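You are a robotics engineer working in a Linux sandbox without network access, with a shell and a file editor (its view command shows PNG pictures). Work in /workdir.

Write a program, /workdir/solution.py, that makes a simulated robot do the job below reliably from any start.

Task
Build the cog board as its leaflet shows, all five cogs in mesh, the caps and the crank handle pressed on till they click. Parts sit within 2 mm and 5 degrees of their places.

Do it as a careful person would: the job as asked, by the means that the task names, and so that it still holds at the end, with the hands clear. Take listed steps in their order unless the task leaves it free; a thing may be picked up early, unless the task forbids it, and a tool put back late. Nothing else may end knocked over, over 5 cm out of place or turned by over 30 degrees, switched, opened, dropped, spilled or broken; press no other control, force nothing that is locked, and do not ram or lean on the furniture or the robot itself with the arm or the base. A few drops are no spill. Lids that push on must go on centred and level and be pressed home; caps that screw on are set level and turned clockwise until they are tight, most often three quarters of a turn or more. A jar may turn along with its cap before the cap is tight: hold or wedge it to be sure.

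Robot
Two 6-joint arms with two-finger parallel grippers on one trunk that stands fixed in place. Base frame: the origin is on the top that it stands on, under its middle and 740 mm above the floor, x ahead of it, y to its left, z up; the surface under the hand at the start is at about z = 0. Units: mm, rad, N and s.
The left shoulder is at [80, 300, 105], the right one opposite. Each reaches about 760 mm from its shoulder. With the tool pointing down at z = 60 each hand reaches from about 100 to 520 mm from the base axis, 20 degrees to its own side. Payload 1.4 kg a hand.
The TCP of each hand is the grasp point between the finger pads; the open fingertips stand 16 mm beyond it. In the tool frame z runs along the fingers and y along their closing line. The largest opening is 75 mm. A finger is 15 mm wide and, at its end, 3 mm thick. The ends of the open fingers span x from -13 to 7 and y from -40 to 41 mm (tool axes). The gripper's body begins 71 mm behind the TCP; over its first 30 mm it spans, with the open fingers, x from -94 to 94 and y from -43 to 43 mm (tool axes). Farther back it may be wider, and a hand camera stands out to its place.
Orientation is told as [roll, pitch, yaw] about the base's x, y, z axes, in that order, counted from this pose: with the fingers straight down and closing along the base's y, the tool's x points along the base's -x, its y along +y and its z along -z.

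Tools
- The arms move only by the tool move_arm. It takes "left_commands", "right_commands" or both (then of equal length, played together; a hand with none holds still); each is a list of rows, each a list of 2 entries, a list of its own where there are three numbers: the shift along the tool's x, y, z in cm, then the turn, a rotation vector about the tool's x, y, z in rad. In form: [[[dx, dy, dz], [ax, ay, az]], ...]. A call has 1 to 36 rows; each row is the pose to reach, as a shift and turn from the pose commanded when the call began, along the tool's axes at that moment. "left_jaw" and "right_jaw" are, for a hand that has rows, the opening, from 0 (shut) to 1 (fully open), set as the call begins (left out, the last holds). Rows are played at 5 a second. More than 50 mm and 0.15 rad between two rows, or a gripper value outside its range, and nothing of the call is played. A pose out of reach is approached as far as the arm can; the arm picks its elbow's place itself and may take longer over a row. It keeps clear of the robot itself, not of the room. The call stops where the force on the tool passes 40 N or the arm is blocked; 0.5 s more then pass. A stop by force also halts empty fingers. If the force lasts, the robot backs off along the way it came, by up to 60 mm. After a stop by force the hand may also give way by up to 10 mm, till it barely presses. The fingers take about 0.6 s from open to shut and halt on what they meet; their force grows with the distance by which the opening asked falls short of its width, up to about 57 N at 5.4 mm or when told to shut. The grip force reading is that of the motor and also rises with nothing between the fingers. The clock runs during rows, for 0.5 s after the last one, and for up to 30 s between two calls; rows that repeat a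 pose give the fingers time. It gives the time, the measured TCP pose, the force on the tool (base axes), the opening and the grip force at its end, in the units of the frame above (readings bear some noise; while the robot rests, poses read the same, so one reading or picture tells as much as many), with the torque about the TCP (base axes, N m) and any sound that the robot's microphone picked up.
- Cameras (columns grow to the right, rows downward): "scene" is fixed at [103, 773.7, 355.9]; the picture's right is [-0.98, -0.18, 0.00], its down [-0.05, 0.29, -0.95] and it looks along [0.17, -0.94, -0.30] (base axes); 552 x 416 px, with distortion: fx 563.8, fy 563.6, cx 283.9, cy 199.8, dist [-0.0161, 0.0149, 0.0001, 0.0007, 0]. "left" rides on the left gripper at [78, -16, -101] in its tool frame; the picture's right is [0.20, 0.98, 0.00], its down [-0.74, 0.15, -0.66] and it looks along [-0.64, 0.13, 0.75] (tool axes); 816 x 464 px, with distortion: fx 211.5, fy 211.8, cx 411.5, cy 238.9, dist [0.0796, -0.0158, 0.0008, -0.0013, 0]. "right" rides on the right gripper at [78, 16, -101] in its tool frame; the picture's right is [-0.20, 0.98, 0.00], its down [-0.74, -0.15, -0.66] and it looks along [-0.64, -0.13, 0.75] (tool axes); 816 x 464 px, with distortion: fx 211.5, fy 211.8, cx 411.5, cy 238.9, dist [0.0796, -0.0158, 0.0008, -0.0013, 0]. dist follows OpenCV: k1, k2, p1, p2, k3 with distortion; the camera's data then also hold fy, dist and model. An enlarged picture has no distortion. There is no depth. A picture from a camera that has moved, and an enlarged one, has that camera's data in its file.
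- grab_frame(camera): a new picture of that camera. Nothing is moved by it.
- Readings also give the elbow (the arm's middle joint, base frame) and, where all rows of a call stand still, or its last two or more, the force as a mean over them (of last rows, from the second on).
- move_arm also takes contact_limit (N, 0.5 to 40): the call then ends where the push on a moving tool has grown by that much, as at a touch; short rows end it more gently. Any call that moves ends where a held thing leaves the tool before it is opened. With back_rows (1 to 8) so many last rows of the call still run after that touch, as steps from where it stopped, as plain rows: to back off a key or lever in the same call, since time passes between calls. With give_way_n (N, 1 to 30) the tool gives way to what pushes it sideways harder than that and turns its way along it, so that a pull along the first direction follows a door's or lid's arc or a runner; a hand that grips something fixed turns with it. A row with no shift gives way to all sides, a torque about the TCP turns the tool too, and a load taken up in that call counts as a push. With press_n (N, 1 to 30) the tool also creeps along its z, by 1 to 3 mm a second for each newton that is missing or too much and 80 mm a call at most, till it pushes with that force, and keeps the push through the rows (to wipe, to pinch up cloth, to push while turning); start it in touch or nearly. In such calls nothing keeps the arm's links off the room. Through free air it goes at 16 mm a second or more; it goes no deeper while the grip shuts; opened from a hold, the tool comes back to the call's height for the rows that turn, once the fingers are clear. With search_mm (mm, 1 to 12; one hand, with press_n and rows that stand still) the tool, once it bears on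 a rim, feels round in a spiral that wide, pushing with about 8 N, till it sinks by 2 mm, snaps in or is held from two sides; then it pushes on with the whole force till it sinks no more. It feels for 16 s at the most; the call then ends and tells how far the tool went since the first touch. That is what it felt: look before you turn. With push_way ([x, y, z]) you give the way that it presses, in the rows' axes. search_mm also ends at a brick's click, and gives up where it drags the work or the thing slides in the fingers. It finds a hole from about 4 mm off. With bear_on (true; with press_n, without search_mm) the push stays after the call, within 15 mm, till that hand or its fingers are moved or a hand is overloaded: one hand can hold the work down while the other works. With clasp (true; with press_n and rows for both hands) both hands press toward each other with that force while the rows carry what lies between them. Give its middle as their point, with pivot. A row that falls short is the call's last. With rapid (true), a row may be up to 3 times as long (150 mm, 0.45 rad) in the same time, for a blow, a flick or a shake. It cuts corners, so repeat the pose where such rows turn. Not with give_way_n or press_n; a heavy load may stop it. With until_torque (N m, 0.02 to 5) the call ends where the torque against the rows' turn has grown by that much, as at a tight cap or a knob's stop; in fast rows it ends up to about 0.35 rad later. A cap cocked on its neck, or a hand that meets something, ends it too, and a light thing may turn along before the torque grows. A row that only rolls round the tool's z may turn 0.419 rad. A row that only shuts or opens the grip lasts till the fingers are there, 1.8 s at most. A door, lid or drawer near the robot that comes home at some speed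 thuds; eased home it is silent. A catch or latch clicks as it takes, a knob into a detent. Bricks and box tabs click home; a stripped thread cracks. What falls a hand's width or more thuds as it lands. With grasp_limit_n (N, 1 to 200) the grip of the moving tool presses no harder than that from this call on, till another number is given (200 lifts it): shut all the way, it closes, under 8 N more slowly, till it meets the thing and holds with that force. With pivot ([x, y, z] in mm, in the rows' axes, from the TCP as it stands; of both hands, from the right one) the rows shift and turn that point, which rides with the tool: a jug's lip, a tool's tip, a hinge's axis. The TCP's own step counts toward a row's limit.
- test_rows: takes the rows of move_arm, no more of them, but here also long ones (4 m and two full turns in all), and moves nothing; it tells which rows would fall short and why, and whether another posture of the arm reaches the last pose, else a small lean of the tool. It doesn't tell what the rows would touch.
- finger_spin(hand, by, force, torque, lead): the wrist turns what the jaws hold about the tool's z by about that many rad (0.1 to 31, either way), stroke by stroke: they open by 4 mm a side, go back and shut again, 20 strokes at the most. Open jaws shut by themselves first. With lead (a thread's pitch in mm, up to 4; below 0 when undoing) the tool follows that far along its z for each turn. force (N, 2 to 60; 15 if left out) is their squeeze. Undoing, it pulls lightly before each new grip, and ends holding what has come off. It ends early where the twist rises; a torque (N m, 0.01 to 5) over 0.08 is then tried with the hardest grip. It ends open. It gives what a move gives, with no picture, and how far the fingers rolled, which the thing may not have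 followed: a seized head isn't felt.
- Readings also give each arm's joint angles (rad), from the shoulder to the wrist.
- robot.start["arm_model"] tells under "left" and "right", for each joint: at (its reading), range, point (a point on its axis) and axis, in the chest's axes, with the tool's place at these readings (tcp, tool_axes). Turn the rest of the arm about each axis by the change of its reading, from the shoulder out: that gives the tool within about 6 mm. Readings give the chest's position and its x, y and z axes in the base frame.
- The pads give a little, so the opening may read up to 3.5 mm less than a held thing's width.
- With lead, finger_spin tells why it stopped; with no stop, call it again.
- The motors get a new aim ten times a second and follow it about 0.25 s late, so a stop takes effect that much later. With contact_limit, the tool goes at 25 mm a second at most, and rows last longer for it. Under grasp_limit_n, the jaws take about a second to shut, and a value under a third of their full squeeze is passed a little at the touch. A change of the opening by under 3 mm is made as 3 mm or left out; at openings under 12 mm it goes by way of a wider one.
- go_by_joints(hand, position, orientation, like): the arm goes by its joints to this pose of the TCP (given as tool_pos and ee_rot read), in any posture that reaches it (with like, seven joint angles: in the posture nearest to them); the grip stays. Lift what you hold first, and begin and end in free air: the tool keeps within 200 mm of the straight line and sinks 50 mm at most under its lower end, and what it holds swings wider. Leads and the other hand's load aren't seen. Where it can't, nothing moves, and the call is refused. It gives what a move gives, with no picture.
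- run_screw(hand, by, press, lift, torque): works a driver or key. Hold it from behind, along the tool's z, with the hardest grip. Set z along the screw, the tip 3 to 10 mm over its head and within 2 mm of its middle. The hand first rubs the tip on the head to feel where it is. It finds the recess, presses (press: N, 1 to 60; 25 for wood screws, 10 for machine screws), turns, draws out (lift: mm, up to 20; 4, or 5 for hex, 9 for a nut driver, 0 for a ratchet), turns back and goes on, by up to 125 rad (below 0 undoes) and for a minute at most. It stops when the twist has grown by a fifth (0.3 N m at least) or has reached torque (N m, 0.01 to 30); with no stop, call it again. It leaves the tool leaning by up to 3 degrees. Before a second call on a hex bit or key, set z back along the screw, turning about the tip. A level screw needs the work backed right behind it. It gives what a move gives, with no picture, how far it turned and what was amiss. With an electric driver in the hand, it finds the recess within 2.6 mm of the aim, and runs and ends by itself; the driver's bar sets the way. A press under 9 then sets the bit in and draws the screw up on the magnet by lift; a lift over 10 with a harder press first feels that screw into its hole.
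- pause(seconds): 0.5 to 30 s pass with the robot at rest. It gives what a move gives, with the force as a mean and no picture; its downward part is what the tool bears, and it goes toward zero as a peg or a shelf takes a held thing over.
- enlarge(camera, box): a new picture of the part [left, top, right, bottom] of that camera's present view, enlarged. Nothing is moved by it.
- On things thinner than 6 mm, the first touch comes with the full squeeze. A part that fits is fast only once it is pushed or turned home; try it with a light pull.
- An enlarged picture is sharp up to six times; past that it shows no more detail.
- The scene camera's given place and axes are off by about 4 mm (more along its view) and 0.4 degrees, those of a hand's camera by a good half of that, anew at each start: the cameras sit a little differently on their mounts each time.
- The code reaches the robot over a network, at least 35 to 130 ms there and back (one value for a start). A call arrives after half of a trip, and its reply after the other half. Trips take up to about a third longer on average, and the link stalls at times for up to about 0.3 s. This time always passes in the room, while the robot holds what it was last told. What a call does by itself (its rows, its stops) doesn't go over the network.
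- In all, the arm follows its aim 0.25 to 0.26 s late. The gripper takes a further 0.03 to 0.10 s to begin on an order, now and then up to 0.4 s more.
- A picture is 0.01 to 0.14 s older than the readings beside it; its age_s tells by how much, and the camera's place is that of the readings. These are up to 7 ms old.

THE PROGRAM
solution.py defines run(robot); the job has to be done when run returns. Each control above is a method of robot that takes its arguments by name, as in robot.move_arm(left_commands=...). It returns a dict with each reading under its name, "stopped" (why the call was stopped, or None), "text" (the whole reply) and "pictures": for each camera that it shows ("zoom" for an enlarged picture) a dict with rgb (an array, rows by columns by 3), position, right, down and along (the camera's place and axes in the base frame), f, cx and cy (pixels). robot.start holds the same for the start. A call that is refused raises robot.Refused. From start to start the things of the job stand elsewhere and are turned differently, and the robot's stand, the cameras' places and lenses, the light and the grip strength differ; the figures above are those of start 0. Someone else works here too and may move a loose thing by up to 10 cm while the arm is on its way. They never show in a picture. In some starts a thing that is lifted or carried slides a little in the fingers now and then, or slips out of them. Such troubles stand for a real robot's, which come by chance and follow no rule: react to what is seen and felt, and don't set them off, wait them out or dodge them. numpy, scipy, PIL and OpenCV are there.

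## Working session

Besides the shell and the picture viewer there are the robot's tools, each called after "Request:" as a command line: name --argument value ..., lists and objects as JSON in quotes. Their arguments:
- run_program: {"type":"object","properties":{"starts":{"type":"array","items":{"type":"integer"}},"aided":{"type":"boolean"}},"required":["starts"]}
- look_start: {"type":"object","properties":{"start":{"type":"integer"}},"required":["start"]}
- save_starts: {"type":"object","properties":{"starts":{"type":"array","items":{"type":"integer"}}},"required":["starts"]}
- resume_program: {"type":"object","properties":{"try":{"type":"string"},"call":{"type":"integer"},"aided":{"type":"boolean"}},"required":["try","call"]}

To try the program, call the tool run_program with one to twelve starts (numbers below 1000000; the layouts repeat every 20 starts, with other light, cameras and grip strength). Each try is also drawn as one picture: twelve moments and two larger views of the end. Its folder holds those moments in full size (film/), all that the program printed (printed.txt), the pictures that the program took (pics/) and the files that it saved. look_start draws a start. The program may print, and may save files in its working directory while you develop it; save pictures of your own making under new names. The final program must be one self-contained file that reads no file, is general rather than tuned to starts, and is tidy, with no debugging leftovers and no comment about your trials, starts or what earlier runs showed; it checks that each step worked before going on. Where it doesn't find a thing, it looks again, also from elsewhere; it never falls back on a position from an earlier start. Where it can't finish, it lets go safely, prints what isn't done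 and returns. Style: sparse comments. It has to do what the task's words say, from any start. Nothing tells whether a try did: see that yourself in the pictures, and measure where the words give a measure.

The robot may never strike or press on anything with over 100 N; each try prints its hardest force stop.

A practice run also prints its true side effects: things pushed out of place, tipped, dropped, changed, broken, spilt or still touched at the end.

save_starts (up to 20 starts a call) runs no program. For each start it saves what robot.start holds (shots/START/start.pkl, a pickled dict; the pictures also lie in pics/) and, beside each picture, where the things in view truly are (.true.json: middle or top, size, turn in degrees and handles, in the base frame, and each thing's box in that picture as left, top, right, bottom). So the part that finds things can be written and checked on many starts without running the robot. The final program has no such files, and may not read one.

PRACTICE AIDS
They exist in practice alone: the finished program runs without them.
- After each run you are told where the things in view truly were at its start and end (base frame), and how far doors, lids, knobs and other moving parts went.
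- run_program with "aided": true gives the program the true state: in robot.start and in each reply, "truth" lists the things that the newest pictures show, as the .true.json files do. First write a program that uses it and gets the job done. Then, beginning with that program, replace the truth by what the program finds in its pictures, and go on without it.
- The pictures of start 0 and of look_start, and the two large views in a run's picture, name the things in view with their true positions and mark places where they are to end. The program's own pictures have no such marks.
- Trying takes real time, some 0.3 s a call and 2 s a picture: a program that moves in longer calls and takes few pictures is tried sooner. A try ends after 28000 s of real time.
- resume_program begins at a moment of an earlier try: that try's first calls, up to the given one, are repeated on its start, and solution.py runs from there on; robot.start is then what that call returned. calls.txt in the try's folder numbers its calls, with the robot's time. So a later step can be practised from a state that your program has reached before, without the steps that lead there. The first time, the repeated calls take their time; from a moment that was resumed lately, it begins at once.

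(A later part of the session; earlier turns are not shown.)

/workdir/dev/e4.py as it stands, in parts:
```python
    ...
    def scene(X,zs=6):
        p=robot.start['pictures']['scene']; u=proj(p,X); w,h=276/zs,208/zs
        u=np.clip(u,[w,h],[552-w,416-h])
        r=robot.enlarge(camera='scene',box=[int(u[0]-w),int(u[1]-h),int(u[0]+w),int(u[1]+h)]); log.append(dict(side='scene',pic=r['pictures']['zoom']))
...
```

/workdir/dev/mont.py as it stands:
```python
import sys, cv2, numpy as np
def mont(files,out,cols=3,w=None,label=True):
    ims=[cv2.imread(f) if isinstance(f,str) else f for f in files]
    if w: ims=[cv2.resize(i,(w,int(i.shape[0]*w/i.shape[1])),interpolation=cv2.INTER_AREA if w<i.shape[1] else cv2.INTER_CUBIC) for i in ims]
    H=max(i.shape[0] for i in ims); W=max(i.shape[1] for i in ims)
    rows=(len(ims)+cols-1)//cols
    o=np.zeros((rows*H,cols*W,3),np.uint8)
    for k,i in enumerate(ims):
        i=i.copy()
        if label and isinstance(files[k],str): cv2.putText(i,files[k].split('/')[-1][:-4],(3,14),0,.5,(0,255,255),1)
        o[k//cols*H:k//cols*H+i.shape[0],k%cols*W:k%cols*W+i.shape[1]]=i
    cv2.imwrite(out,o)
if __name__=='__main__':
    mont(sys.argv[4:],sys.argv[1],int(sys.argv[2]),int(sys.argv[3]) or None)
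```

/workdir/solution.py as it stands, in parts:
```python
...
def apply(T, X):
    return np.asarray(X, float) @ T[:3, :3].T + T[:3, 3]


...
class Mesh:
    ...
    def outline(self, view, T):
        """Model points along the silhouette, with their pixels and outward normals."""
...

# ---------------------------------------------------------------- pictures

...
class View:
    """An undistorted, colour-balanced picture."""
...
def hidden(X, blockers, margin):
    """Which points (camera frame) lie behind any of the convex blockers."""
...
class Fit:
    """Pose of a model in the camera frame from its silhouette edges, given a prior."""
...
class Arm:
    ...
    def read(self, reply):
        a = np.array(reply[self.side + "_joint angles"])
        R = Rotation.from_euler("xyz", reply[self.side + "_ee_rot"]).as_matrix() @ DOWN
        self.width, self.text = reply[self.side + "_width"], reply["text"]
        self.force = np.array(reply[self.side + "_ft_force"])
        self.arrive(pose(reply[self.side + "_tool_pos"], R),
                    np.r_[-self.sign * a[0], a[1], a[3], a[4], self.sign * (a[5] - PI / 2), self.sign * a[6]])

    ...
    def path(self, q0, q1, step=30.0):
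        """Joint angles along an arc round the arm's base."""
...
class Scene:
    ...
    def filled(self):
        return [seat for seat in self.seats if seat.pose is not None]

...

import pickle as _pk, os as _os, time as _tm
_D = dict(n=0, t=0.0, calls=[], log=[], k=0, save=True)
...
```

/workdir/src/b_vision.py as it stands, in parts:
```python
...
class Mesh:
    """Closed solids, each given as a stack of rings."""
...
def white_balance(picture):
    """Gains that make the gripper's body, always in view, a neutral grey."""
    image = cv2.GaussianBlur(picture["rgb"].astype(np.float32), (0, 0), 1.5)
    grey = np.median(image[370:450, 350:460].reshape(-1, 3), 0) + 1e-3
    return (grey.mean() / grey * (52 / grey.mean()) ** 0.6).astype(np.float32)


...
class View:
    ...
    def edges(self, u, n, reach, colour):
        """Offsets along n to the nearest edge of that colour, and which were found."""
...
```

```bash
cd /workdir && ls runs/009_start1 && cat runs/009_start1/log.txt | cut -c1-260
```

```text
calls.txt
d005_01_mount.jpg
d007_02_mount.jpg
d017_03_mount.jpg
d019_04_mount.jpg
d028_05_pegs.jpg
d028_06_pegs.jpg
d028_07_pegs.jpg
d028_08_pegs.jpg
d028_09_pegs.jpg
d028_10_pegs.jpg
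d032_11_red.jpg
d036_12_red.jpg
d038_13_red.jpg
d045_14_load.jpg
d050_15_load.jpg
d062_16_red.jpg
d067_17_yellow.jpg
d069_18_yellow.jpg
d074_19_load.jpg
d074_20_red.jpg
d077_21_load.jpg
d077_22_red.jpg
d090_23_noboard.jpg
d094_24_blue.jpg
d096_25_blue.jpg
d101_26_load.jpg
d101_27_yellow.jpg
d106_28_load.jpg
film
film.png
log.txt
pics
printed.txt
rec.pkl
solution.py
[2 3s] REPLY None ["left joints allow a turn about the tool's z of: [2.094, -2.269]"] 74.90
[4 5s] REPLY None ["right joints allow a turn about the tool's z of: [2.269, -2.094]"] 74.90
[5 5s] mount left 0.78 [101] [ 0.85  4.19 -3.74  0.    0.   -0.  ]
[6 7s] REPLY None ["left joints allow a turn about the tool's z of: [2.094, -2.094]"] 29.60
[7 7s] mount left 0.95 [406] [ 1.01  4.2  -3.89  0.   -0.   -0.  ]
[8 10s] REPLY None ["left joints allow a turn about the tool's z of: [2.094, -2.094]"] 74.90
[9 10s] board left True [130  79] [131  80] doubt 61.2 surprise 1.0 [0.34 0.65 1.35]
[9 10s] board left True [129   0] [129   0] doubt 61.2 surprise 0.5 [0.64 1.21 2.55]
[10 10s] board left True [264  90] [266  91] doubt 3.0 surprise 0.7 [0.19 0.35 0.79]
[11 13s] REPLY None ["left joints allow a turn about the tool's z of: [2.094, -2.269]"] 74.90
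[12 13s] board left True [258 100] [267 100] doubt 8.4 surprise 2.1 [0.13 0.12 0.19]
[13 13s] board left True [835 304] [850 306] doubt 0.8 surprise 1.0 [0.05 0.05 0.08]
[14 16s] REPLY None ["left joints allow a turn about the tool's z of: [2.094, -2.269]"] 74.90
[15 16s] board left True [91 65] [92 65] doubt 2.7 surprise 1.1 [0.57 0.43 0.8 ]
[16 16s] board left True [268 146] [270 183] doubt 1.5 surprise 1.5 [0.41 0.3  0.65]
[17 16s] mount right 0.89 [95] [ 1.28  0.29  0.71  0.   -0.   -0.  ]
[18 18s] REPLY None ["right joints allow a turn about the tool's z of: [2.094, -2.094]"] 30.40
[19 18s] mount right 0.94 [411] [ 1.63 -0.19  0.58  0.   -0.   -0.  ]
[20 21s] REPLY None ["right joints allow a turn about the tool's z of: [2.094, -2.094]"] 74.90
[21 21s] board right True [114   0] [115   0] doubt 42.2 surprise 2.0 [0.71 0.96 2.42]
[22 21s] board right True [245   0] [245   0] doubt 5.2 surprise 1.2 [0.46 0.65 1.66]
[23 24s] REPLY None ["right joints allow a turn about the tool's z of: [2.269, -2.094]"] 74.90
[24 24s] board right True [199  44] [220  47] doubt 7.1 surprise 5.1 [0.23 0.15 0.26]
[25 24s] board right True [562 110] [633 153] doubt 1.1 surprise 1.3 [0.12 0.08 0.13]
[26 26s] REPLY None ["right joints allow a turn about the tool's z of: [1.745, -1.571]"] 74.90
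[27 26s] board right True [77  0] [77  0] doubt 2.7 surprise 0.6 [0.76 0.52 0.9 ]
[28 26s] board right True [229   0] [229   0] doubt 1.7 surprise 0.9 [0.73 0.42 0.86]
[28 26s] things red 0.93 224 304 | blue 0.89 354 304 | white 0.95 316 396 | white 0.77 166 -581 | white 0.59 170 -686 | orange 0.81 316 -255 | white 0.94 195 392 | white 0.98 256 394 | white 0.94 399 -234 | purple 0.79 408 -322 | white 0.47 454 376 | yellow 0.
[28 26s] things red 0.93 224 304 | blue 0.89 354 304 | white 0.95 316 396 | white 0.77 166 -581 | white 0.59 170 -686 | orange 0.81 316 -255 | white 0.94 195 392 | white 0.98 256 394 | white 0.94 399 -234 | purple 0.79 408 -322 | white 0.47 454 376 | yellow 0.
[28 26s] things red 0.93 224 304 | blue 0.89 354 304 | white 0.95 316 396 | white 0.77 166 -581 | white 0.59 170 -686 | orange 0.81 316 -255 | white 0.94 195 392 | white 0.98 256 394 | white 0.94 399 -234 | purple 0.79 408 -322 | white 0.47 454 376 | yellow 0.
[28 26s] things red 0.93 224 304 | blue 0.89 354 304 | white 0.95 316 396 | white 0.77 166 -581 | white 0.59 170 -686 | orange 0.81 316 -255 | white 0.94 195 392 | white 0.98 256 394 | white 0.94 399 -234 | purple 0.79 408 -322 | white 0.47 454 376 | yellow 0.
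[28 26s] things red 0.93 224 304 | blue 0.89 354 304 | white 0.95 316 396 | white 0.77 166 -581 | white 0.59 170 -686 | orange 0.81 316 -255 | white 0.94 195 392 | white 0.98 256 394 | white 0.94 399 -234 | purple 0.79 408 -322 | white 0.47 454 376 | yellow 0.
[28 26s] things red 0.93 224 304 | blue 0.89 354 304 | white 0.95 316 396 | white 0.77 166 -581 | white 0.59 170 -686 | orange 0.81 316 -255 | white 0.94 195 392 | white 0.98 256 394 | white 0.94 399 -234 | purple 0.79 408 -322 | white 0.47 454 376 | yellow 0.
[28 26s] things red 0.93 224 304 | blue 0.89 354 304 | white 0.95 316 396 | white 0.77 166 -581 | white 0.59 170 -686 | orange 0.81 316 -255 | white 0.94 195 392 | white 0.98 256 394 | white 0.94 399 -234 | purple 0.79 408 -322 | white 0.47 454 376 | yellow 0.
[28 26s] things red 0.93 224 304 | blue 0.89 354 304 | white 0.95 316 396 | white 0.77 166 -581 | white 0.59 170 -686 | orange 0.81 316 -255 | white 0.94 195 392 | white 0.98 256 394 | white 0.94 399 -234 | purple 0.79 408 -322 | white 0.47 454 376 | yellow 0.
[28 26s] things red 0.93 224 304 | blue 0.89 354 304 | white 0.95 316 396 | white 0.77 166 -581 | white 0.59 170 -686 | orange 0.81 316 -255 | white 0.94 195 392 | white 0.98 256 394 | white 0.94 399 -234 | purple 0.79 408 -322 | white 0.47 454 376 | yellow 0.
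[28 26s] pegs [  -8.88   90.65   19.65   37.08   -8.19  -11.26   24.22  -62.93   -3.78 -111.59] [60.7  55.78 60.99 56.14] [3 4 4 4 3]
[28 26s] ===== red cog
[29 26s] route red cog True 1.1 left 45 0.15 [224.69 304.63   2.  ]
[30 35s] REPLY None ["left joints allow a turn about the tool's z of: [3.142, -1.396]"] 35.90
[32 35s] measure red cog 0.95 [602] [223.32 306.13   0.68] lean 0.2 [0.03 0.06 0.13]
[33 35s] route red cog True 1.7 left 270 0.00 [223.32 306.13   0.68]
[34 43s] REPLY None ["left joints allow a turn about the tool's z of: [0.524, -3.84]"] 35.90
[36 43s] measure red cog 0.92 [619] [224.08 301.96   0.44] lean 0.4 [0.03 0.05 0.14]
[37 45s] REPLY None ["left joints allow a turn about the tool's z of: [0.524, -3.84]"] 35.90
[38 45s] measure red cog 0.93 [544] [222.98 301.97   1.01] lean 0.4 [0.03 0.03 0.1 ]
[39 46s] REPLY None ["left joints allow a turn about the tool's z of: [0.524, -3.84]"] 35.90
[40 47s] REPLY None ["left joints allow a turn about the tool's z of: [0.524, -3.84]"] 35.90
[41 48s] REPLY None ["left joints allow a turn about the tool's z of: [0.524, -3.84]"] 35.90
[42 49s] REPLY None ["left joints allow a turn about the tool's z of: [0.524, -3.84]"] 20.70
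[42 49s] grip red cog 20.70 [-0.89  0.29 28.7 ]
[42 49s] turn 0 1.0
[43 56s] REPLY None ["left joints allow a turn about the tool's z of: [3.491, -0.698]"] 20.70
[45 56s] load red cog 0.74 [385] surprise 1.9 [ 2.23 -0.07  0.11 -0.11 -0.01  0.04] [0.04 0.04 0.13]
[45 56s] board left True [381  52 108] [384  70 141] doubt 4.5 surprise 2.2 [0.06 0.05 0.15]
[45 56s] miss [ 0.05 -1.88 23.99  0.76  1.38  0.15]
[46 58s] REPLY None ["left joints allow a turn about the tool's z of: [3.491, -0.698]"] 20.70
[47 59s] REPLY None ["left joints allow a turn about the tool's z of: [3.491, -0.698]"] 20.70
[48 60s] REPLY None ["left joints allow a turn about the tool's z of: [3.491, -0.698]"] 20.70
[50 60s] load red cog 0.66 [426] surprise 0.4 [-0.01 -0.04  0.01 -0.04  0.01 -0.06] [0.04 0.05 0.13]
[50 60s] load red cog 0.66 [429] surprise 0.4 [-0.01 -0.04  0.01 -0.04  0.01 -0.06] [0.04 0.05 0.13]
[50 60s] board left True [434  81 147] [436 106 167] doubt 1.2 surprise 1.2 [0.05 0.04 0.1 ]
[50 60s] miss [-0.74  1.18 -1.34  0.36 -0.24  0.01]
[51 61s] REPLY None ["left joints allow a turn about the tool's z of: [3.491, -0.698]"] 20.70
[52 62s] REPLY None ["left joints allow a turn about the tool's z of: [3.491, -0.698]"] 20.70
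[52 62s] peg [-8.88 90.65] load [-7.99 90.53 57.44]
[53 64s] REPLY None ["left joints allow a turn about the tool's z of: [3.491, -0.698]"] 20.70
[53 64s] dipped [-9.2  91.51 50.29] [-0.1  1.2  0. ]
[54 65s] REPLY None ["left joints allow a turn about the tool's z of: [3.491, -0.698]"] 20.70
[54 65s] lower 42.3 left 0.1 [-8.5  91.09 42.41] lean 0.4 [ 0.9 -0.3  1.5]
[55 66s] REPLY None ["left joints allow a turn about the tool's z of: [3.491, -0.698]"] 20.70
[55 66s] lower 34.4 left 0.2 [-8.78 91.34 34.6 ] lean 0.3 [0.2 0.1 0.1]
[56 68s] REPLY None ["left joints allow a turn about the tool's z of: [3.491, -0.698]"] 20.70
[56 68s] lower 26.6 left -0.6 [-8.59 91.37 26.03] lean 0.3 [-0.5 -0.2  0.9]
[57 69s] REPLY None ["left joints allow a turn about the tool's z of: [3.491, -0.698]"] 20.70
[57 69s] lower 18.0 left -0.6 [-8.73 91.54 17.46] lean 0.3 [-0.1 -0.1  1.6]
[58 70s] REPLY None ["left joints allow a turn about the tool's z of: [3.491, -0.698]"] 20.70
[59 72s] REPLY None ["left joints allow a turn about the tool's z of: [3.491, -0.698]"] 32.40
[60 74s] REPLY None ["left joints allow a turn about the tool's z of: [3.491, -0.698]"] 32.40
[62 74s] board left True [553 198 172] [556 309 188] doubt 2.0 surprise 0.7 [0.04 0.04 0.1 ]
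[62 74s] measure red cog 0.67 [677] [238.32 116.5   17.08] lean 0.3 [0.03 0.06 0.2 ]
[62 74s] seat red cog [ 0.12  0.17 -0.92] lean 0.3 turn 0.3
[62 74s] ===== yellow cog
[63 74s] route yellow cog True 1.9 right 330 0.30 [ 224.33 -260.01    2.  ]
[64 78s] REPLY None ["left joints allow a turn about the tool's z of: [2.094, -2.269]"] 32.40
[65 80s] REPLY None ["right joints allow a turn about the tool's z of: [1.396, -3.142]"] 35.90
[67 80s] measure yellow cog 0.86 [393] [ 226.35 -260.05    1.53] lean 0.5 [0.04 0.13 0.24]
[68 82s] REPLY None ["right joints allow a turn about the tool's z of: [1.396, -0.524]"] 35.90
[69 82s] measure yellow cog 0.68 [375] [ 225.79 -259.87    2.07] lean 0.3 [0.04 0.09 0.23]
[70 84s] REPLY None ["right joints allow a turn about the tool's z of: [1.396, -0.349]"] 35.90
[71 85s] REPLY None ["right joints allow a turn about the tool's z of: [1.396, -0.524]"] 19.50
[71 85s] grip yellow cog 19.50 [ 6.24  0.31 30.06]
[71 85s] turn 0 1.2
[72 92s] REPLY None ["right joints allow a turn about the tool's z of: [2.618, -1.571]"] 19.50
[74 92s] load yellow cog 0.93 [189] surprise 1.0 [-0.18 -0.32 -1.05 -0.05 -0.37 -0.14] [0.05 0.08 0.25]
[74 92s] board right True [345  74 139] [383 113 147] doubt 4.2 surprise 2.5 [0.04 0.07 0.12]
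[74 92s] measure red cog 0.81 [295] [237.32 116.91  16.82] lean 0.5 [0.12 0.14 0.37]
[74 92s] seat red cog [-0.35  1.11 -1.19] lean 0.5 turn 0.0
[74 92s] miss [ 1.91 -4.67 30.28 -0.66 -0.2   0.43]
[75 94s] REPLY None ["right joints allow a turn about the tool's z of: [2.618, -1.571]"] 19.50
[77 94s] load yellow cog 0.94 [230] surprise 0.4 [ 0.03 -0.   -0.05  0.16 -0.15  0.03] [0.04 0.07 0.2 ]
[77 94s] board right True [356  78 118] [472 154 125] doubt 1.1 surprise 1.6 [0.04 0.06 0.1 ]
[77 94s] measure red cog 0.70 [323] [237.29 117.24  17.29] lean 0.2 [0.14 0.11 0.37]
[77 94s] seat red cog [-0.3   1.34 -0.71] lean 0.2 turn -0.1
[77 94s] miss [-0.53 -0.38  0.3   0.34 -0.35 -0.39]
[78 96s] REPLY None ["right joints allow a turn about the tool's z of: [2.618, -1.571]"] 19.50
[78 96s] peg [19.65 36.97] load [19.79 37.74 61.97]
[79 97s] REPLY None ["right joints allow a turn about the tool's z of: [2.618, -1.571]"] 19.50
[79 97s] dipped [19.08 36.56 53.73] [-0.9 -1.   0.3]
[80 99s] REPLY None ["right joints allow a turn about the tool's z of: [2.618, -1.571]"] 19.50
[80 99s] lower 45.7 left 1.4 [19.49 37.17 47.16] lean 0.2 [0.7 1.8 1. ]
[81 100s] REPLY None ["right joints allow a turn about the tool's z of: [2.618, -1.571]"] 19.50
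[81 100s] lower 39.2 left 1.7 [20.43 38.42 40.89] lean 0.4 [ 1.  -0.6  2. ]
[82 101s] REPLY None ["right joints allow a turn about the tool's z of: [2.618, -1.571]"] 19.50
[82 101s] lower 32.9 left 1.5 [20.79 38.98 34.38] lean 0.4 [-0.7  0.7  1.3]
[83 102s] REPLY None ["right joints allow a turn about the tool's z of: [2.618, -1.571]"] 19.50
[83 102s] lower 26.4 left 0.5 [20.91 39.19 26.87] lean 0.4 [-0.4  0.3  1.7]
[84 104s] REPLY None ["right joints allow a turn about the tool's z of: [2.618, -1.571]"] 19.50
[84 104s] lower 18.9 left 0.5 [21.13 39.26 19.38] lean 0.3 [0.1 0.1 0.2]
[85 105s] REPLY None ["right joints allow a turn about the tool's z of: [2.618, -1.571]"] 19.50
[85 105s] lower 16.0 left 2.0 [20.96 38.98 17.95] lean 0.2 [-0.5 -0.7  5.1]
[86 106s] REPLY None ["right joints allow a turn about the tool's z of: [2.618, -1.571]"] 19.50
[87 108s] REPLY None ["right joints allow a turn about the tool's z of: [2.618, -1.571]"] 32.40
[88 109s] REPLY None ["right joints allow a turn about the tool's z of: [2.618, -1.571]"] 32.40
[90 109s] board right False [406  46 107] [461 124 124] doubt 2.0 surprise 1.7 [0.04 0.05 0.11]
[90 109s] board right False [404  46 107] [460 125 123] doubt 9.9 surprise 1.7 [0.04 0.05 0.12]
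[90 109s] board right False [381  34  24] [435 118 201] doubt 46.4 surprise 1.4 [0.06 0.08 0.15]
[90 109s] board right False [426   0  15] [484   0 331] doubt 46.4 surprise 1.3 [0.07 0.09 0.16]
[90 109s] NOT SEATED
[90 109s] ===== blue cog
[90 109s] route blue cog True 1.4 left 0 0.15 [354.42 304.03   2.  ]
[91 115s] REPLY None ["right joints allow a turn about the tool's z of: [1.745, -1.745]"] 32.40
[92 117s] REPLY None ["left joints allow a turn about the tool's z of: [2.094, -2.269]"] 36.70
[94 117s] measure blue cog 0.98 [569] [354.91 305.04  -0.28] lean 0.1 [0.03 0.06 0.15]
[95 120s] REPLY None ["left joints allow a turn about the tool's z of: [2.094, -2.269]"] 36.70
[96 120s] measure blue cog 0.98 [462] [353.2  305.58   0.45] lean 0.1 [0.03 0.03 0.11]
[97 121s] REPLY None ["left joints allow a turn about the tool's z of: [2.094, -2.269]"] 36.70
[98 122s] REPLY None ["left joints allow a turn about the tool's z of: [2.094, -2.269]"] 19.50
[98 122s] grip blue cog 19.50 [ 3.36 -0.67 29.46]
[98 122s] turn 10 0.7
[99 126s] REPLY None ["left joints allow a turn about the tool's z of: [2.269, -1.92]"] 19.50
[101 126s] load blue cog 0.62 [304] surprise 1.0 [0.27 0.88 0.28 0.3  0.05 0.82] [0.05 0.05 0.17]
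[101 126s] load blue cog 0.63 [304] surprise 0.8 [0.27 0.87 0.27 0.32 0.06 0.83] [0.05 0.05 0.17]
[101 126s] board left True [488  52  87] [489  66  95] doubt 2.9 surprise 1.5 [0.07 0.04 0.05]
[101 126s] measure yellow cog 0.83 [190] [269.88  63.13  17.34] lean 0.7 [0.17 0.21 0.47]
[101 126s] seat yellow cog [ 0.78  0.01 -0.66] lean 0.7 turn 0.2
[101 126s] miss [-2.74 -0.03 26.86  0.75  0.5  -1.26]
[102 129s] REPLY None ["left joints allow a turn about the tool's z of: [2.269, -1.92]"] 19.50
[103 130s] REPLY None ["left joints allow a turn about the tool's z of: [2.269, -1.92]"] 19.50
[104 130s] REPLY None ["left joints allow a turn about the tool's z of: [2.269, -1.92]"] 19.50
[106 130s] load blue cog 0.49 [347] surprise 0.4 [ 0.11 -0.03 -0.1   0.02  0.02 -0.01] [0.05 0.05 0.17]
[106 130s] load blue cog 0.49 [349] surprise 0.4 [ 0.12 -0.02 -0.11  0.03  0.02 -0.01] [0.05 0.05 0.17]
```

View /workdir/runs/009_start1/film.png

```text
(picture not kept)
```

```bash
cd /workdir && R=runs/009_start1 && python3 dev/mont.py /tmp/m.png 2 816 $R/d045_14_load.jpg $R/d050_15_load.jpg $R/d101_26_load.jpg $R/d106_28_load.jpg $R/d062_16_red.jpg $R/d090_23_noboard.jpg
```

```text
(no output)
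```

View /tmp/m.png

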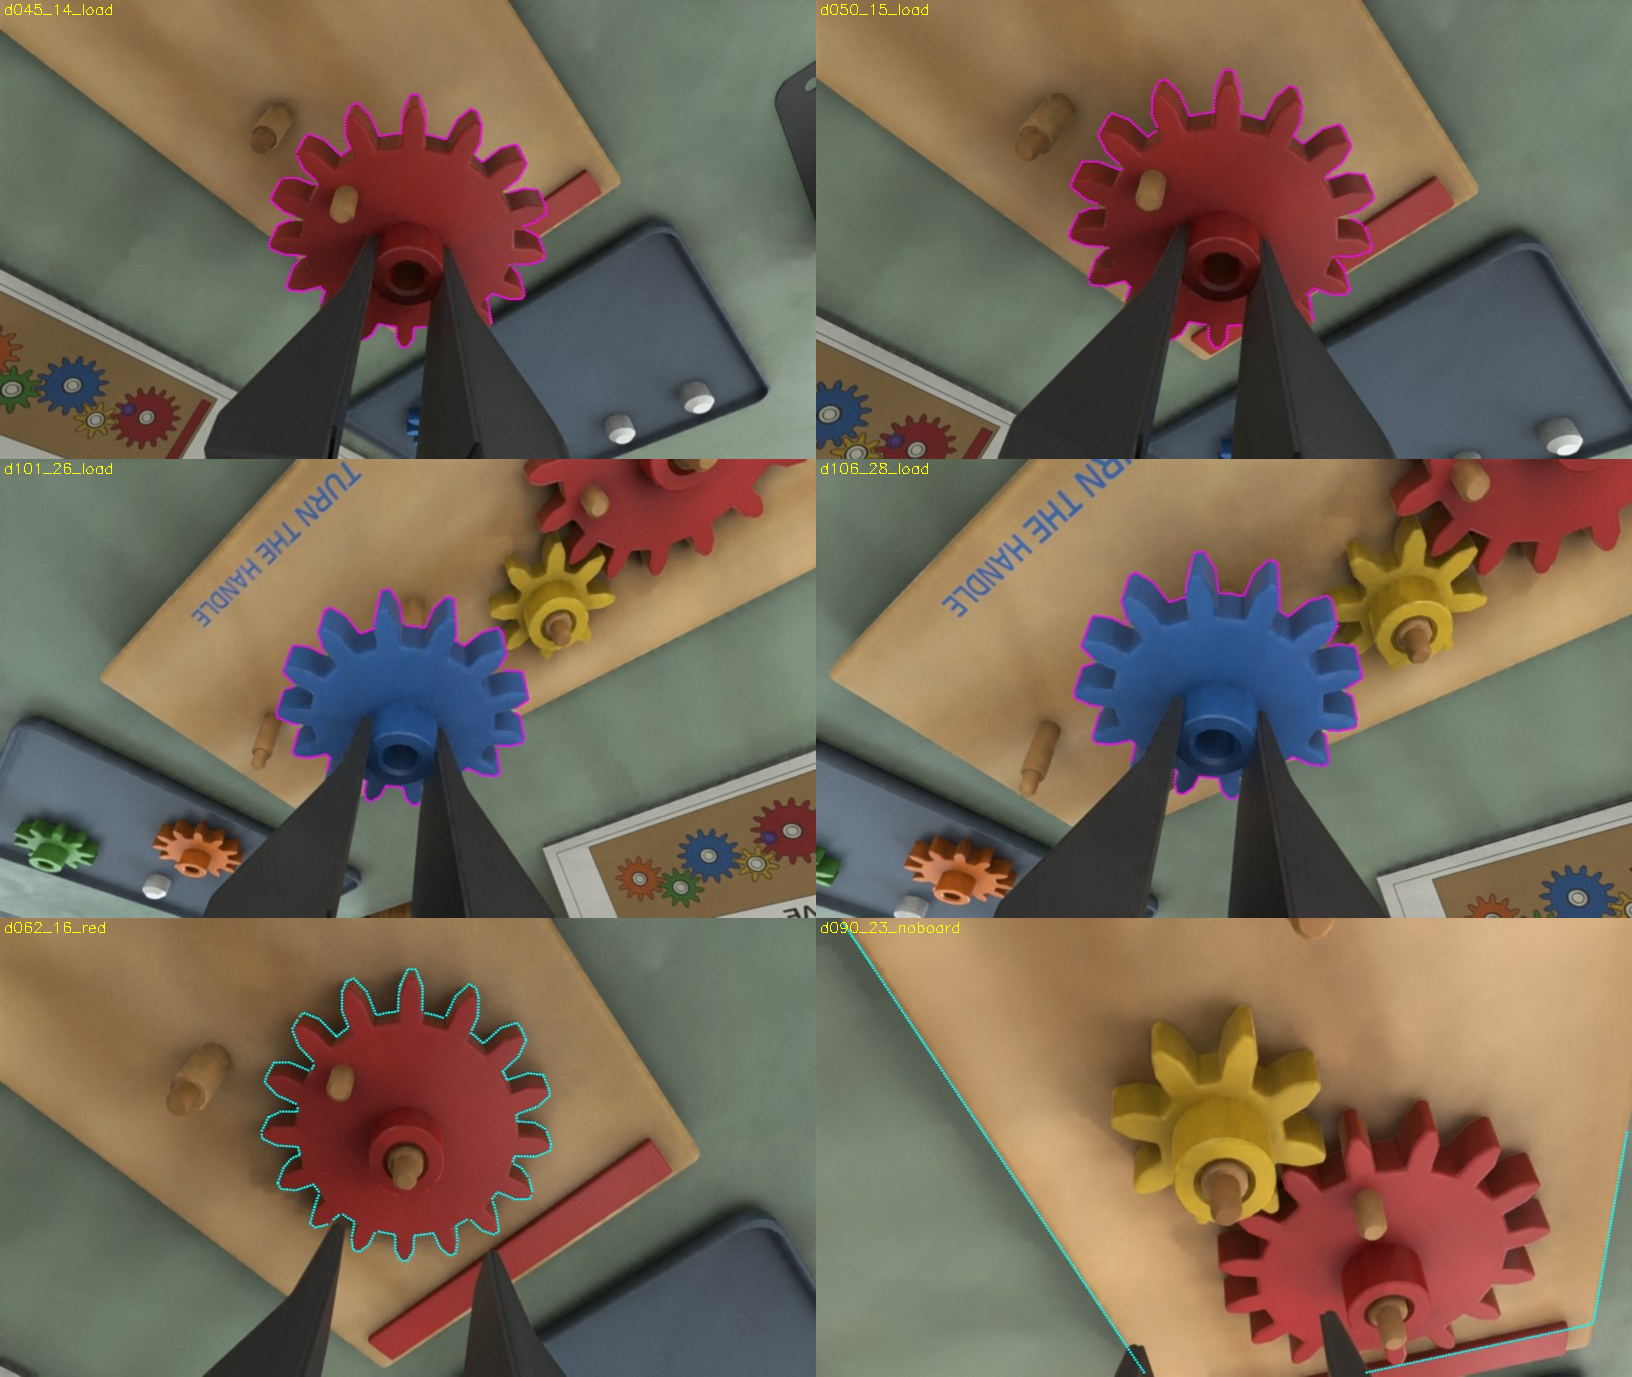

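```bash
cd /workdir && cat dev/lib.py && cat > src/z_debug.py <<'EOF'


import pickle as _pk, os as _os, time as _tm
_D = dict(n=0, t=0.0, calls=[], log=[], k=0, save=True, fits=[])
np.set_printoptions(precision=2, suppress=True, linewidth=250)
def note(*a):
    line = "[%d %.0fs] " % (_D["n"], _D["t"]) + " ".join(("%.2f" % x if isinstance(x, float) else str(x)) for x in a)
    if not _D["log"] or line != _D["log"][-1]: _D["log"].append(line)
def _extra(text): return [l for l in text.split("\n") if not l.startswith(("left_", "right_", "chest", "time_s", "left joints", "right joints"))]
def trace(arm, reply, part):
    if _extra(reply["text"]) or reply["stopped"]: note("REPLY", reply["stopped"], _extra(reply["text"]), arm.width)
def snap(name, views, items, blockers=()):
    if not _D["save"]: return
    v = views[-1]; im = np.clip(v.image, 0, 255).astype(np.uint8)[..., ::-1].copy()
    for mesh, T in items:
        P, u, n = mesh.outline(v, T)
        for p in u[~hidden(apply(T, P), blockers, 0.6)]: cv2.circle(im, tuple(int(x) for x in np.round(p * 16)), 10, (255, 0, 255) if name in ("load", "white", "yellow", "green") else (255, 255, 0), -1, cv2.LINE_AA, 4)
    _D["k"] += 1; cv2.imwrite("d%03d_%02d_%s.jpg" % (_D["n"], _D["k"] % 100, name), im, [cv2.IMWRITE_JPEG_QUALITY, 88])
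_view_init, _fit_init = View.__init__, Fit.__init__
def _vi(s, picture, *a, **k):
    s.src = picture.get("src"); _view_init(s, picture, *a, **k)
def _fi(s, views, layers, prior, covariance, blockers, reaches, **k):
    _fit_init(s, views, layers, prior, covariance, blockers, reaches, **k)
    import sys
    f = sys._getframe(1)
    if _D["save"]: _D["fits"].append(dict(n=_D["n"], who=f.f_code.co_name, by=f.f_back.f_code.co_name, views=[v.src for v in views], colours=[c for _, c in layers], meshes=[m.__dict__ for m, _ in layers], prior=prior, cov=covariance, blockers=blockers, reaches=reaches, kw=k, pose=s.pose, quality=s.quality))
View.__init__, Fit.__init__ = _vi, _fi
class record:
    def __init__(s, r): s.r = r; s.start = r.start; s.Refused = r.Refused; _D["start"] = r.start
    def __getattr__(s, name):
        def call(**kw):
            out = getattr(s.r, name)(**kw); _D["n"] += 1; _D["t"] = out.get("time_s", _D["t"])
            keep = {k: v for k, v in out.items() if k != "pictures"}
            for c, p in out.get("pictures", {}).items(): p["src"] = (_D["n"] - 1, c, kw.get("camera"))
            keep["pictures"] = {c: {**{k: v for k, v in p.items() if k != "rgb"}, "png": cv2.imencode(".png", p["rgb"])[1] if _D["save"] else None} for c, p in out.get("pictures", {}).items()}
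            _D["calls"].append((name, kw, keep)); return out
        return call
def finish(job):
    if not _D["save"]: return
    open("log.txt", "w").write("\n".join(_D["log"]) + "\n")
    _pk.dump((_D["start"], _D["calls"]), open("rec.pkl", "wb"))
    _pk.dump(_D["fits"], open("fits.pkl", "wb"))
    print("calls", _D["n"], "cpu %.0f" % _tm.process_time(), "filled", len(job.scene.filled()), "notseated", sum("NOT SEATED" in l for l in _D["log"]))
EOF
cat > dev/replay.py <<'EOF'
"""replay RUN [solution]: re-runs a solution against the recorded replies; outputs into /tmp/rp"""
import sys, os, pickle, cv2, copy, glob
run=os.path.abspath(sys.argv[1]); sol=sys.argv[2] if len(sys.argv)>2 else run+'/solution.py'
src=open(sol).read()
if 'dbg' in sys.argv: src=src[:src.index('import pickle as _pk')]+open('/workdir/src/z_debug.py').read()
start,calls=pickle.load(open(run+'/rec.pkl','rb'))
class Done(BaseException): pass
class Fake:
    Refused=ValueError
    def __init__(s): s.start=start; s.k=0
    def __getattr__(s,name):
        def call(**kw):
            if s.k>=len(calls): raise Done('end')
            n,k,out=calls[s.k]
            if n!=name: raise Done('diverged at %d: %s vs %s'%(s.k+1,n,name))
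            s.k+=1; out=dict(out)
            out['pictures']={c:{**p,'rgb':cv2.imdecode(p['png'],1)} for c,p in out['pictures'].items()}
            return out
        return call
os.makedirs('/tmp/rp',exist_ok=True); os.chdir('/tmp/rp')
for f in glob.glob('*'): os.remove(f)
g={}; exec(compile(src,sol,'exec'),g)
try: g['run'](Fake())
except Done as e: print(e)
EOF
python3 dev/replay.py runs/009_start1 $PWD/runs/009_start1/solution.py dbg && cp /tmp/rp/fits.pkl /tmp/rp/rec.pkl runs/009_start1/ && ls -la runs/009_start1/*.pkl
```

```text
import sys,pickle,glob,time,json
sys.path.insert(0,'/workdir/dev')
exec(compile(''.join(open(f).read() for f in sorted(glob.glob('/workdir/src/[a-z]_*.py'))),'/workdir/dev/all.py','exec'))
open('/workdir/dev/all.py','w').write(''.join(open(f).read() for f in sorted(glob.glob('/workdir/src/[a-z]_*.py'))))
from mont import mont
np.set_printoptions(precision=2,suppress=True,linewidth=220)
def draw(v,items,k=1,blockers=()):
    im=cv2.resize(np.clip(v.image,0,255).astype(np.uint8),None,fx=k,fy=k,interpolation=cv2.INTER_CUBIC)
    for mesh,T in items:
        P,u,n=mesh.outline(v,T); u=u[~hidden(apply(T,P),blockers,1)]
        for p in u: cv2.circle(im,tuple(np.round(((p+.5)*k-.5)*16).astype(int)),12,(0,255,255),-1,cv2.LINE_AA,4)
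    return im[...,::-1].copy()
the blue cog cannot be made out in the fingers
Not done: the blue cog cannot be made out in the fingers
calls 106 cpu 9 filled 2 notseated 1
-rw-r--r-- 1 agent agent  1377693 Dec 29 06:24 runs/009_start1/fits.pkl
-rw-r--r-- 1 agent agent 23346747 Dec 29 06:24 runs/009_start1/rec.pkl
```

```bash
cd /workdir/dev && cat >> lib.py <<'EOF'
class Run:
    def __init__(s,d):
        d=glob.glob('/workdir/runs/%s*'%d)[0]; s.d=d; s.name=d.split('/')[-1]
        s.start,s.calls=pickle.load(open(d+'/rec.pkl','rb')); s.fits=pickle.load(open(d+'/fits.pkl','rb'))
        s.gain={k:white_balance(s.start['pictures'][k]) for k in ('left','right')}
    def pic(s,src):
        p=s.calls[src[0]][2]['pictures'][src[1]]; return {**p,'rgb':cv2.imdecode(p['png'],1)}
    def view(s,src): return View(s.pic(src),s.gain[src[2]])
    def layers(s,f):
        out=[]
        for m,c in zip(f['meshes'],f['colours']):
            M=Mesh.__new__(Mesh); M.__dict__=m; out.append((M,c))
        return out
    def refit(s,f,layers=None,**kw):
        views=[s.view(v) for v in f['views']]
        return views,Fit(views,layers or s.layers(f),f['prior'],f['cov'],f['blockers'],f['reaches'],**{**f['kw'],**kw})
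def resid(v,layers,T,blockers,k=2,crop=True,margin=0.6):
    im=cv2.resize(np.clip(v.image,0,255).astype(np.uint8),None,fx=k,fy=k,interpolation=cv2.INTER_CUBIC)[...,::-1].copy()
    U=[]
    for mesh,colour in layers:
        P,u,n=mesh.outline(v,T); X=apply(T,P); free=~hidden(X,blockers,margin); u,n,X=u[free],n[free],X[free]
        if not len(u): continue
        U.append(u)
        off,ok=v.edges(u,n,max(1.5,0.7*v.f/np.median(X[:,2])),colour)
        for p,m,o,good,x in zip(u,n,off,ok,X):
            c=(0,0,255) if not good else (0,255,0) if abs(o)*x[2]/v.f<0.3+0.6*x[2]/v.f else (0,255,255)
            cv2.circle(im,tuple(np.round(((p+(m*o if good else 0)+.5)*k-.5)*16).astype(int)),16,c,-1,cv2.LINE_AA,4)
    if crop and U:
        U=np.vstack(U); a=np.maximum((U.min(0)-15)*k,0).astype(int); b=((U.max(0)+15)*k).astype(int); im=im[a[1]:b[1],a[0]:b[0]]
    return im
EOF
cat > t2.py <<'EOF'
from lib import *
r=Run('009')
ims=[]
for f in r.fits:
    if f['who'] in('see_load','measure') and f['n'] in (50,106,62,69) :
        v,fit=r.refit(f); print(f['n'],f['who'],f['colours'],fit.quality)
        if len(ims)<4 and f['reaches'][0]<5: ims.append(resid(v[-1],r.layers(f),fit.pose,f['blockers']))
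mont(ims,'/tmp/m.png',2,750)
EOF
python3 t2.py; cat mont.py
```

```text
50 see_load ['red'] 0.6589327146171694
50 see_load ['red'] 0.6589861751152074
62 measure ['red'] 0.6700879765395894
69 measure ['yellow'] 0.6815789473684211
106 see_load ['blue'] 0.4914772727272727
106 see_load ['blue'] 0.4943502824858757
import sys, cv2, numpy as np
def mont(files,out,cols=3,w=None,label=True):
    ims=[cv2.imread(f) if isinstance(f,str) else f for f in files]
    if w: ims=[cv2.resize(i,(w,int(i.shape[0]*w/i.shape[1])),interpolation=cv2.INTER_AREA if w<i.shape[1] else cv2.INTER_CUBIC) for i in ims]
    H=max(i.shape[0] for i in ims); W=max(i.shape[1] for i in ims)
    rows=(len(ims)+cols-1)//cols
    o=np.zeros((rows*H,cols*W,3),np.uint8)
    for k,i in enumerate(ims):
        i=i.copy()
        if label and isinstance(files[k],str): cv2.putText(i,files[k].split('/')[-1][:-4],(3,14),0,.5,(0,255,255),1)
        o[k//cols*H:k//cols*H+i.shape[0],k%cols*W:k%cols*W+i.shape[1]]=i
    cv2.imwrite(out,o)
if __name__=='__main__':
    mont(sys.argv[4:],sys.argv[1],int(sys.argv[2]),int(sys.argv[3]) or None)
```

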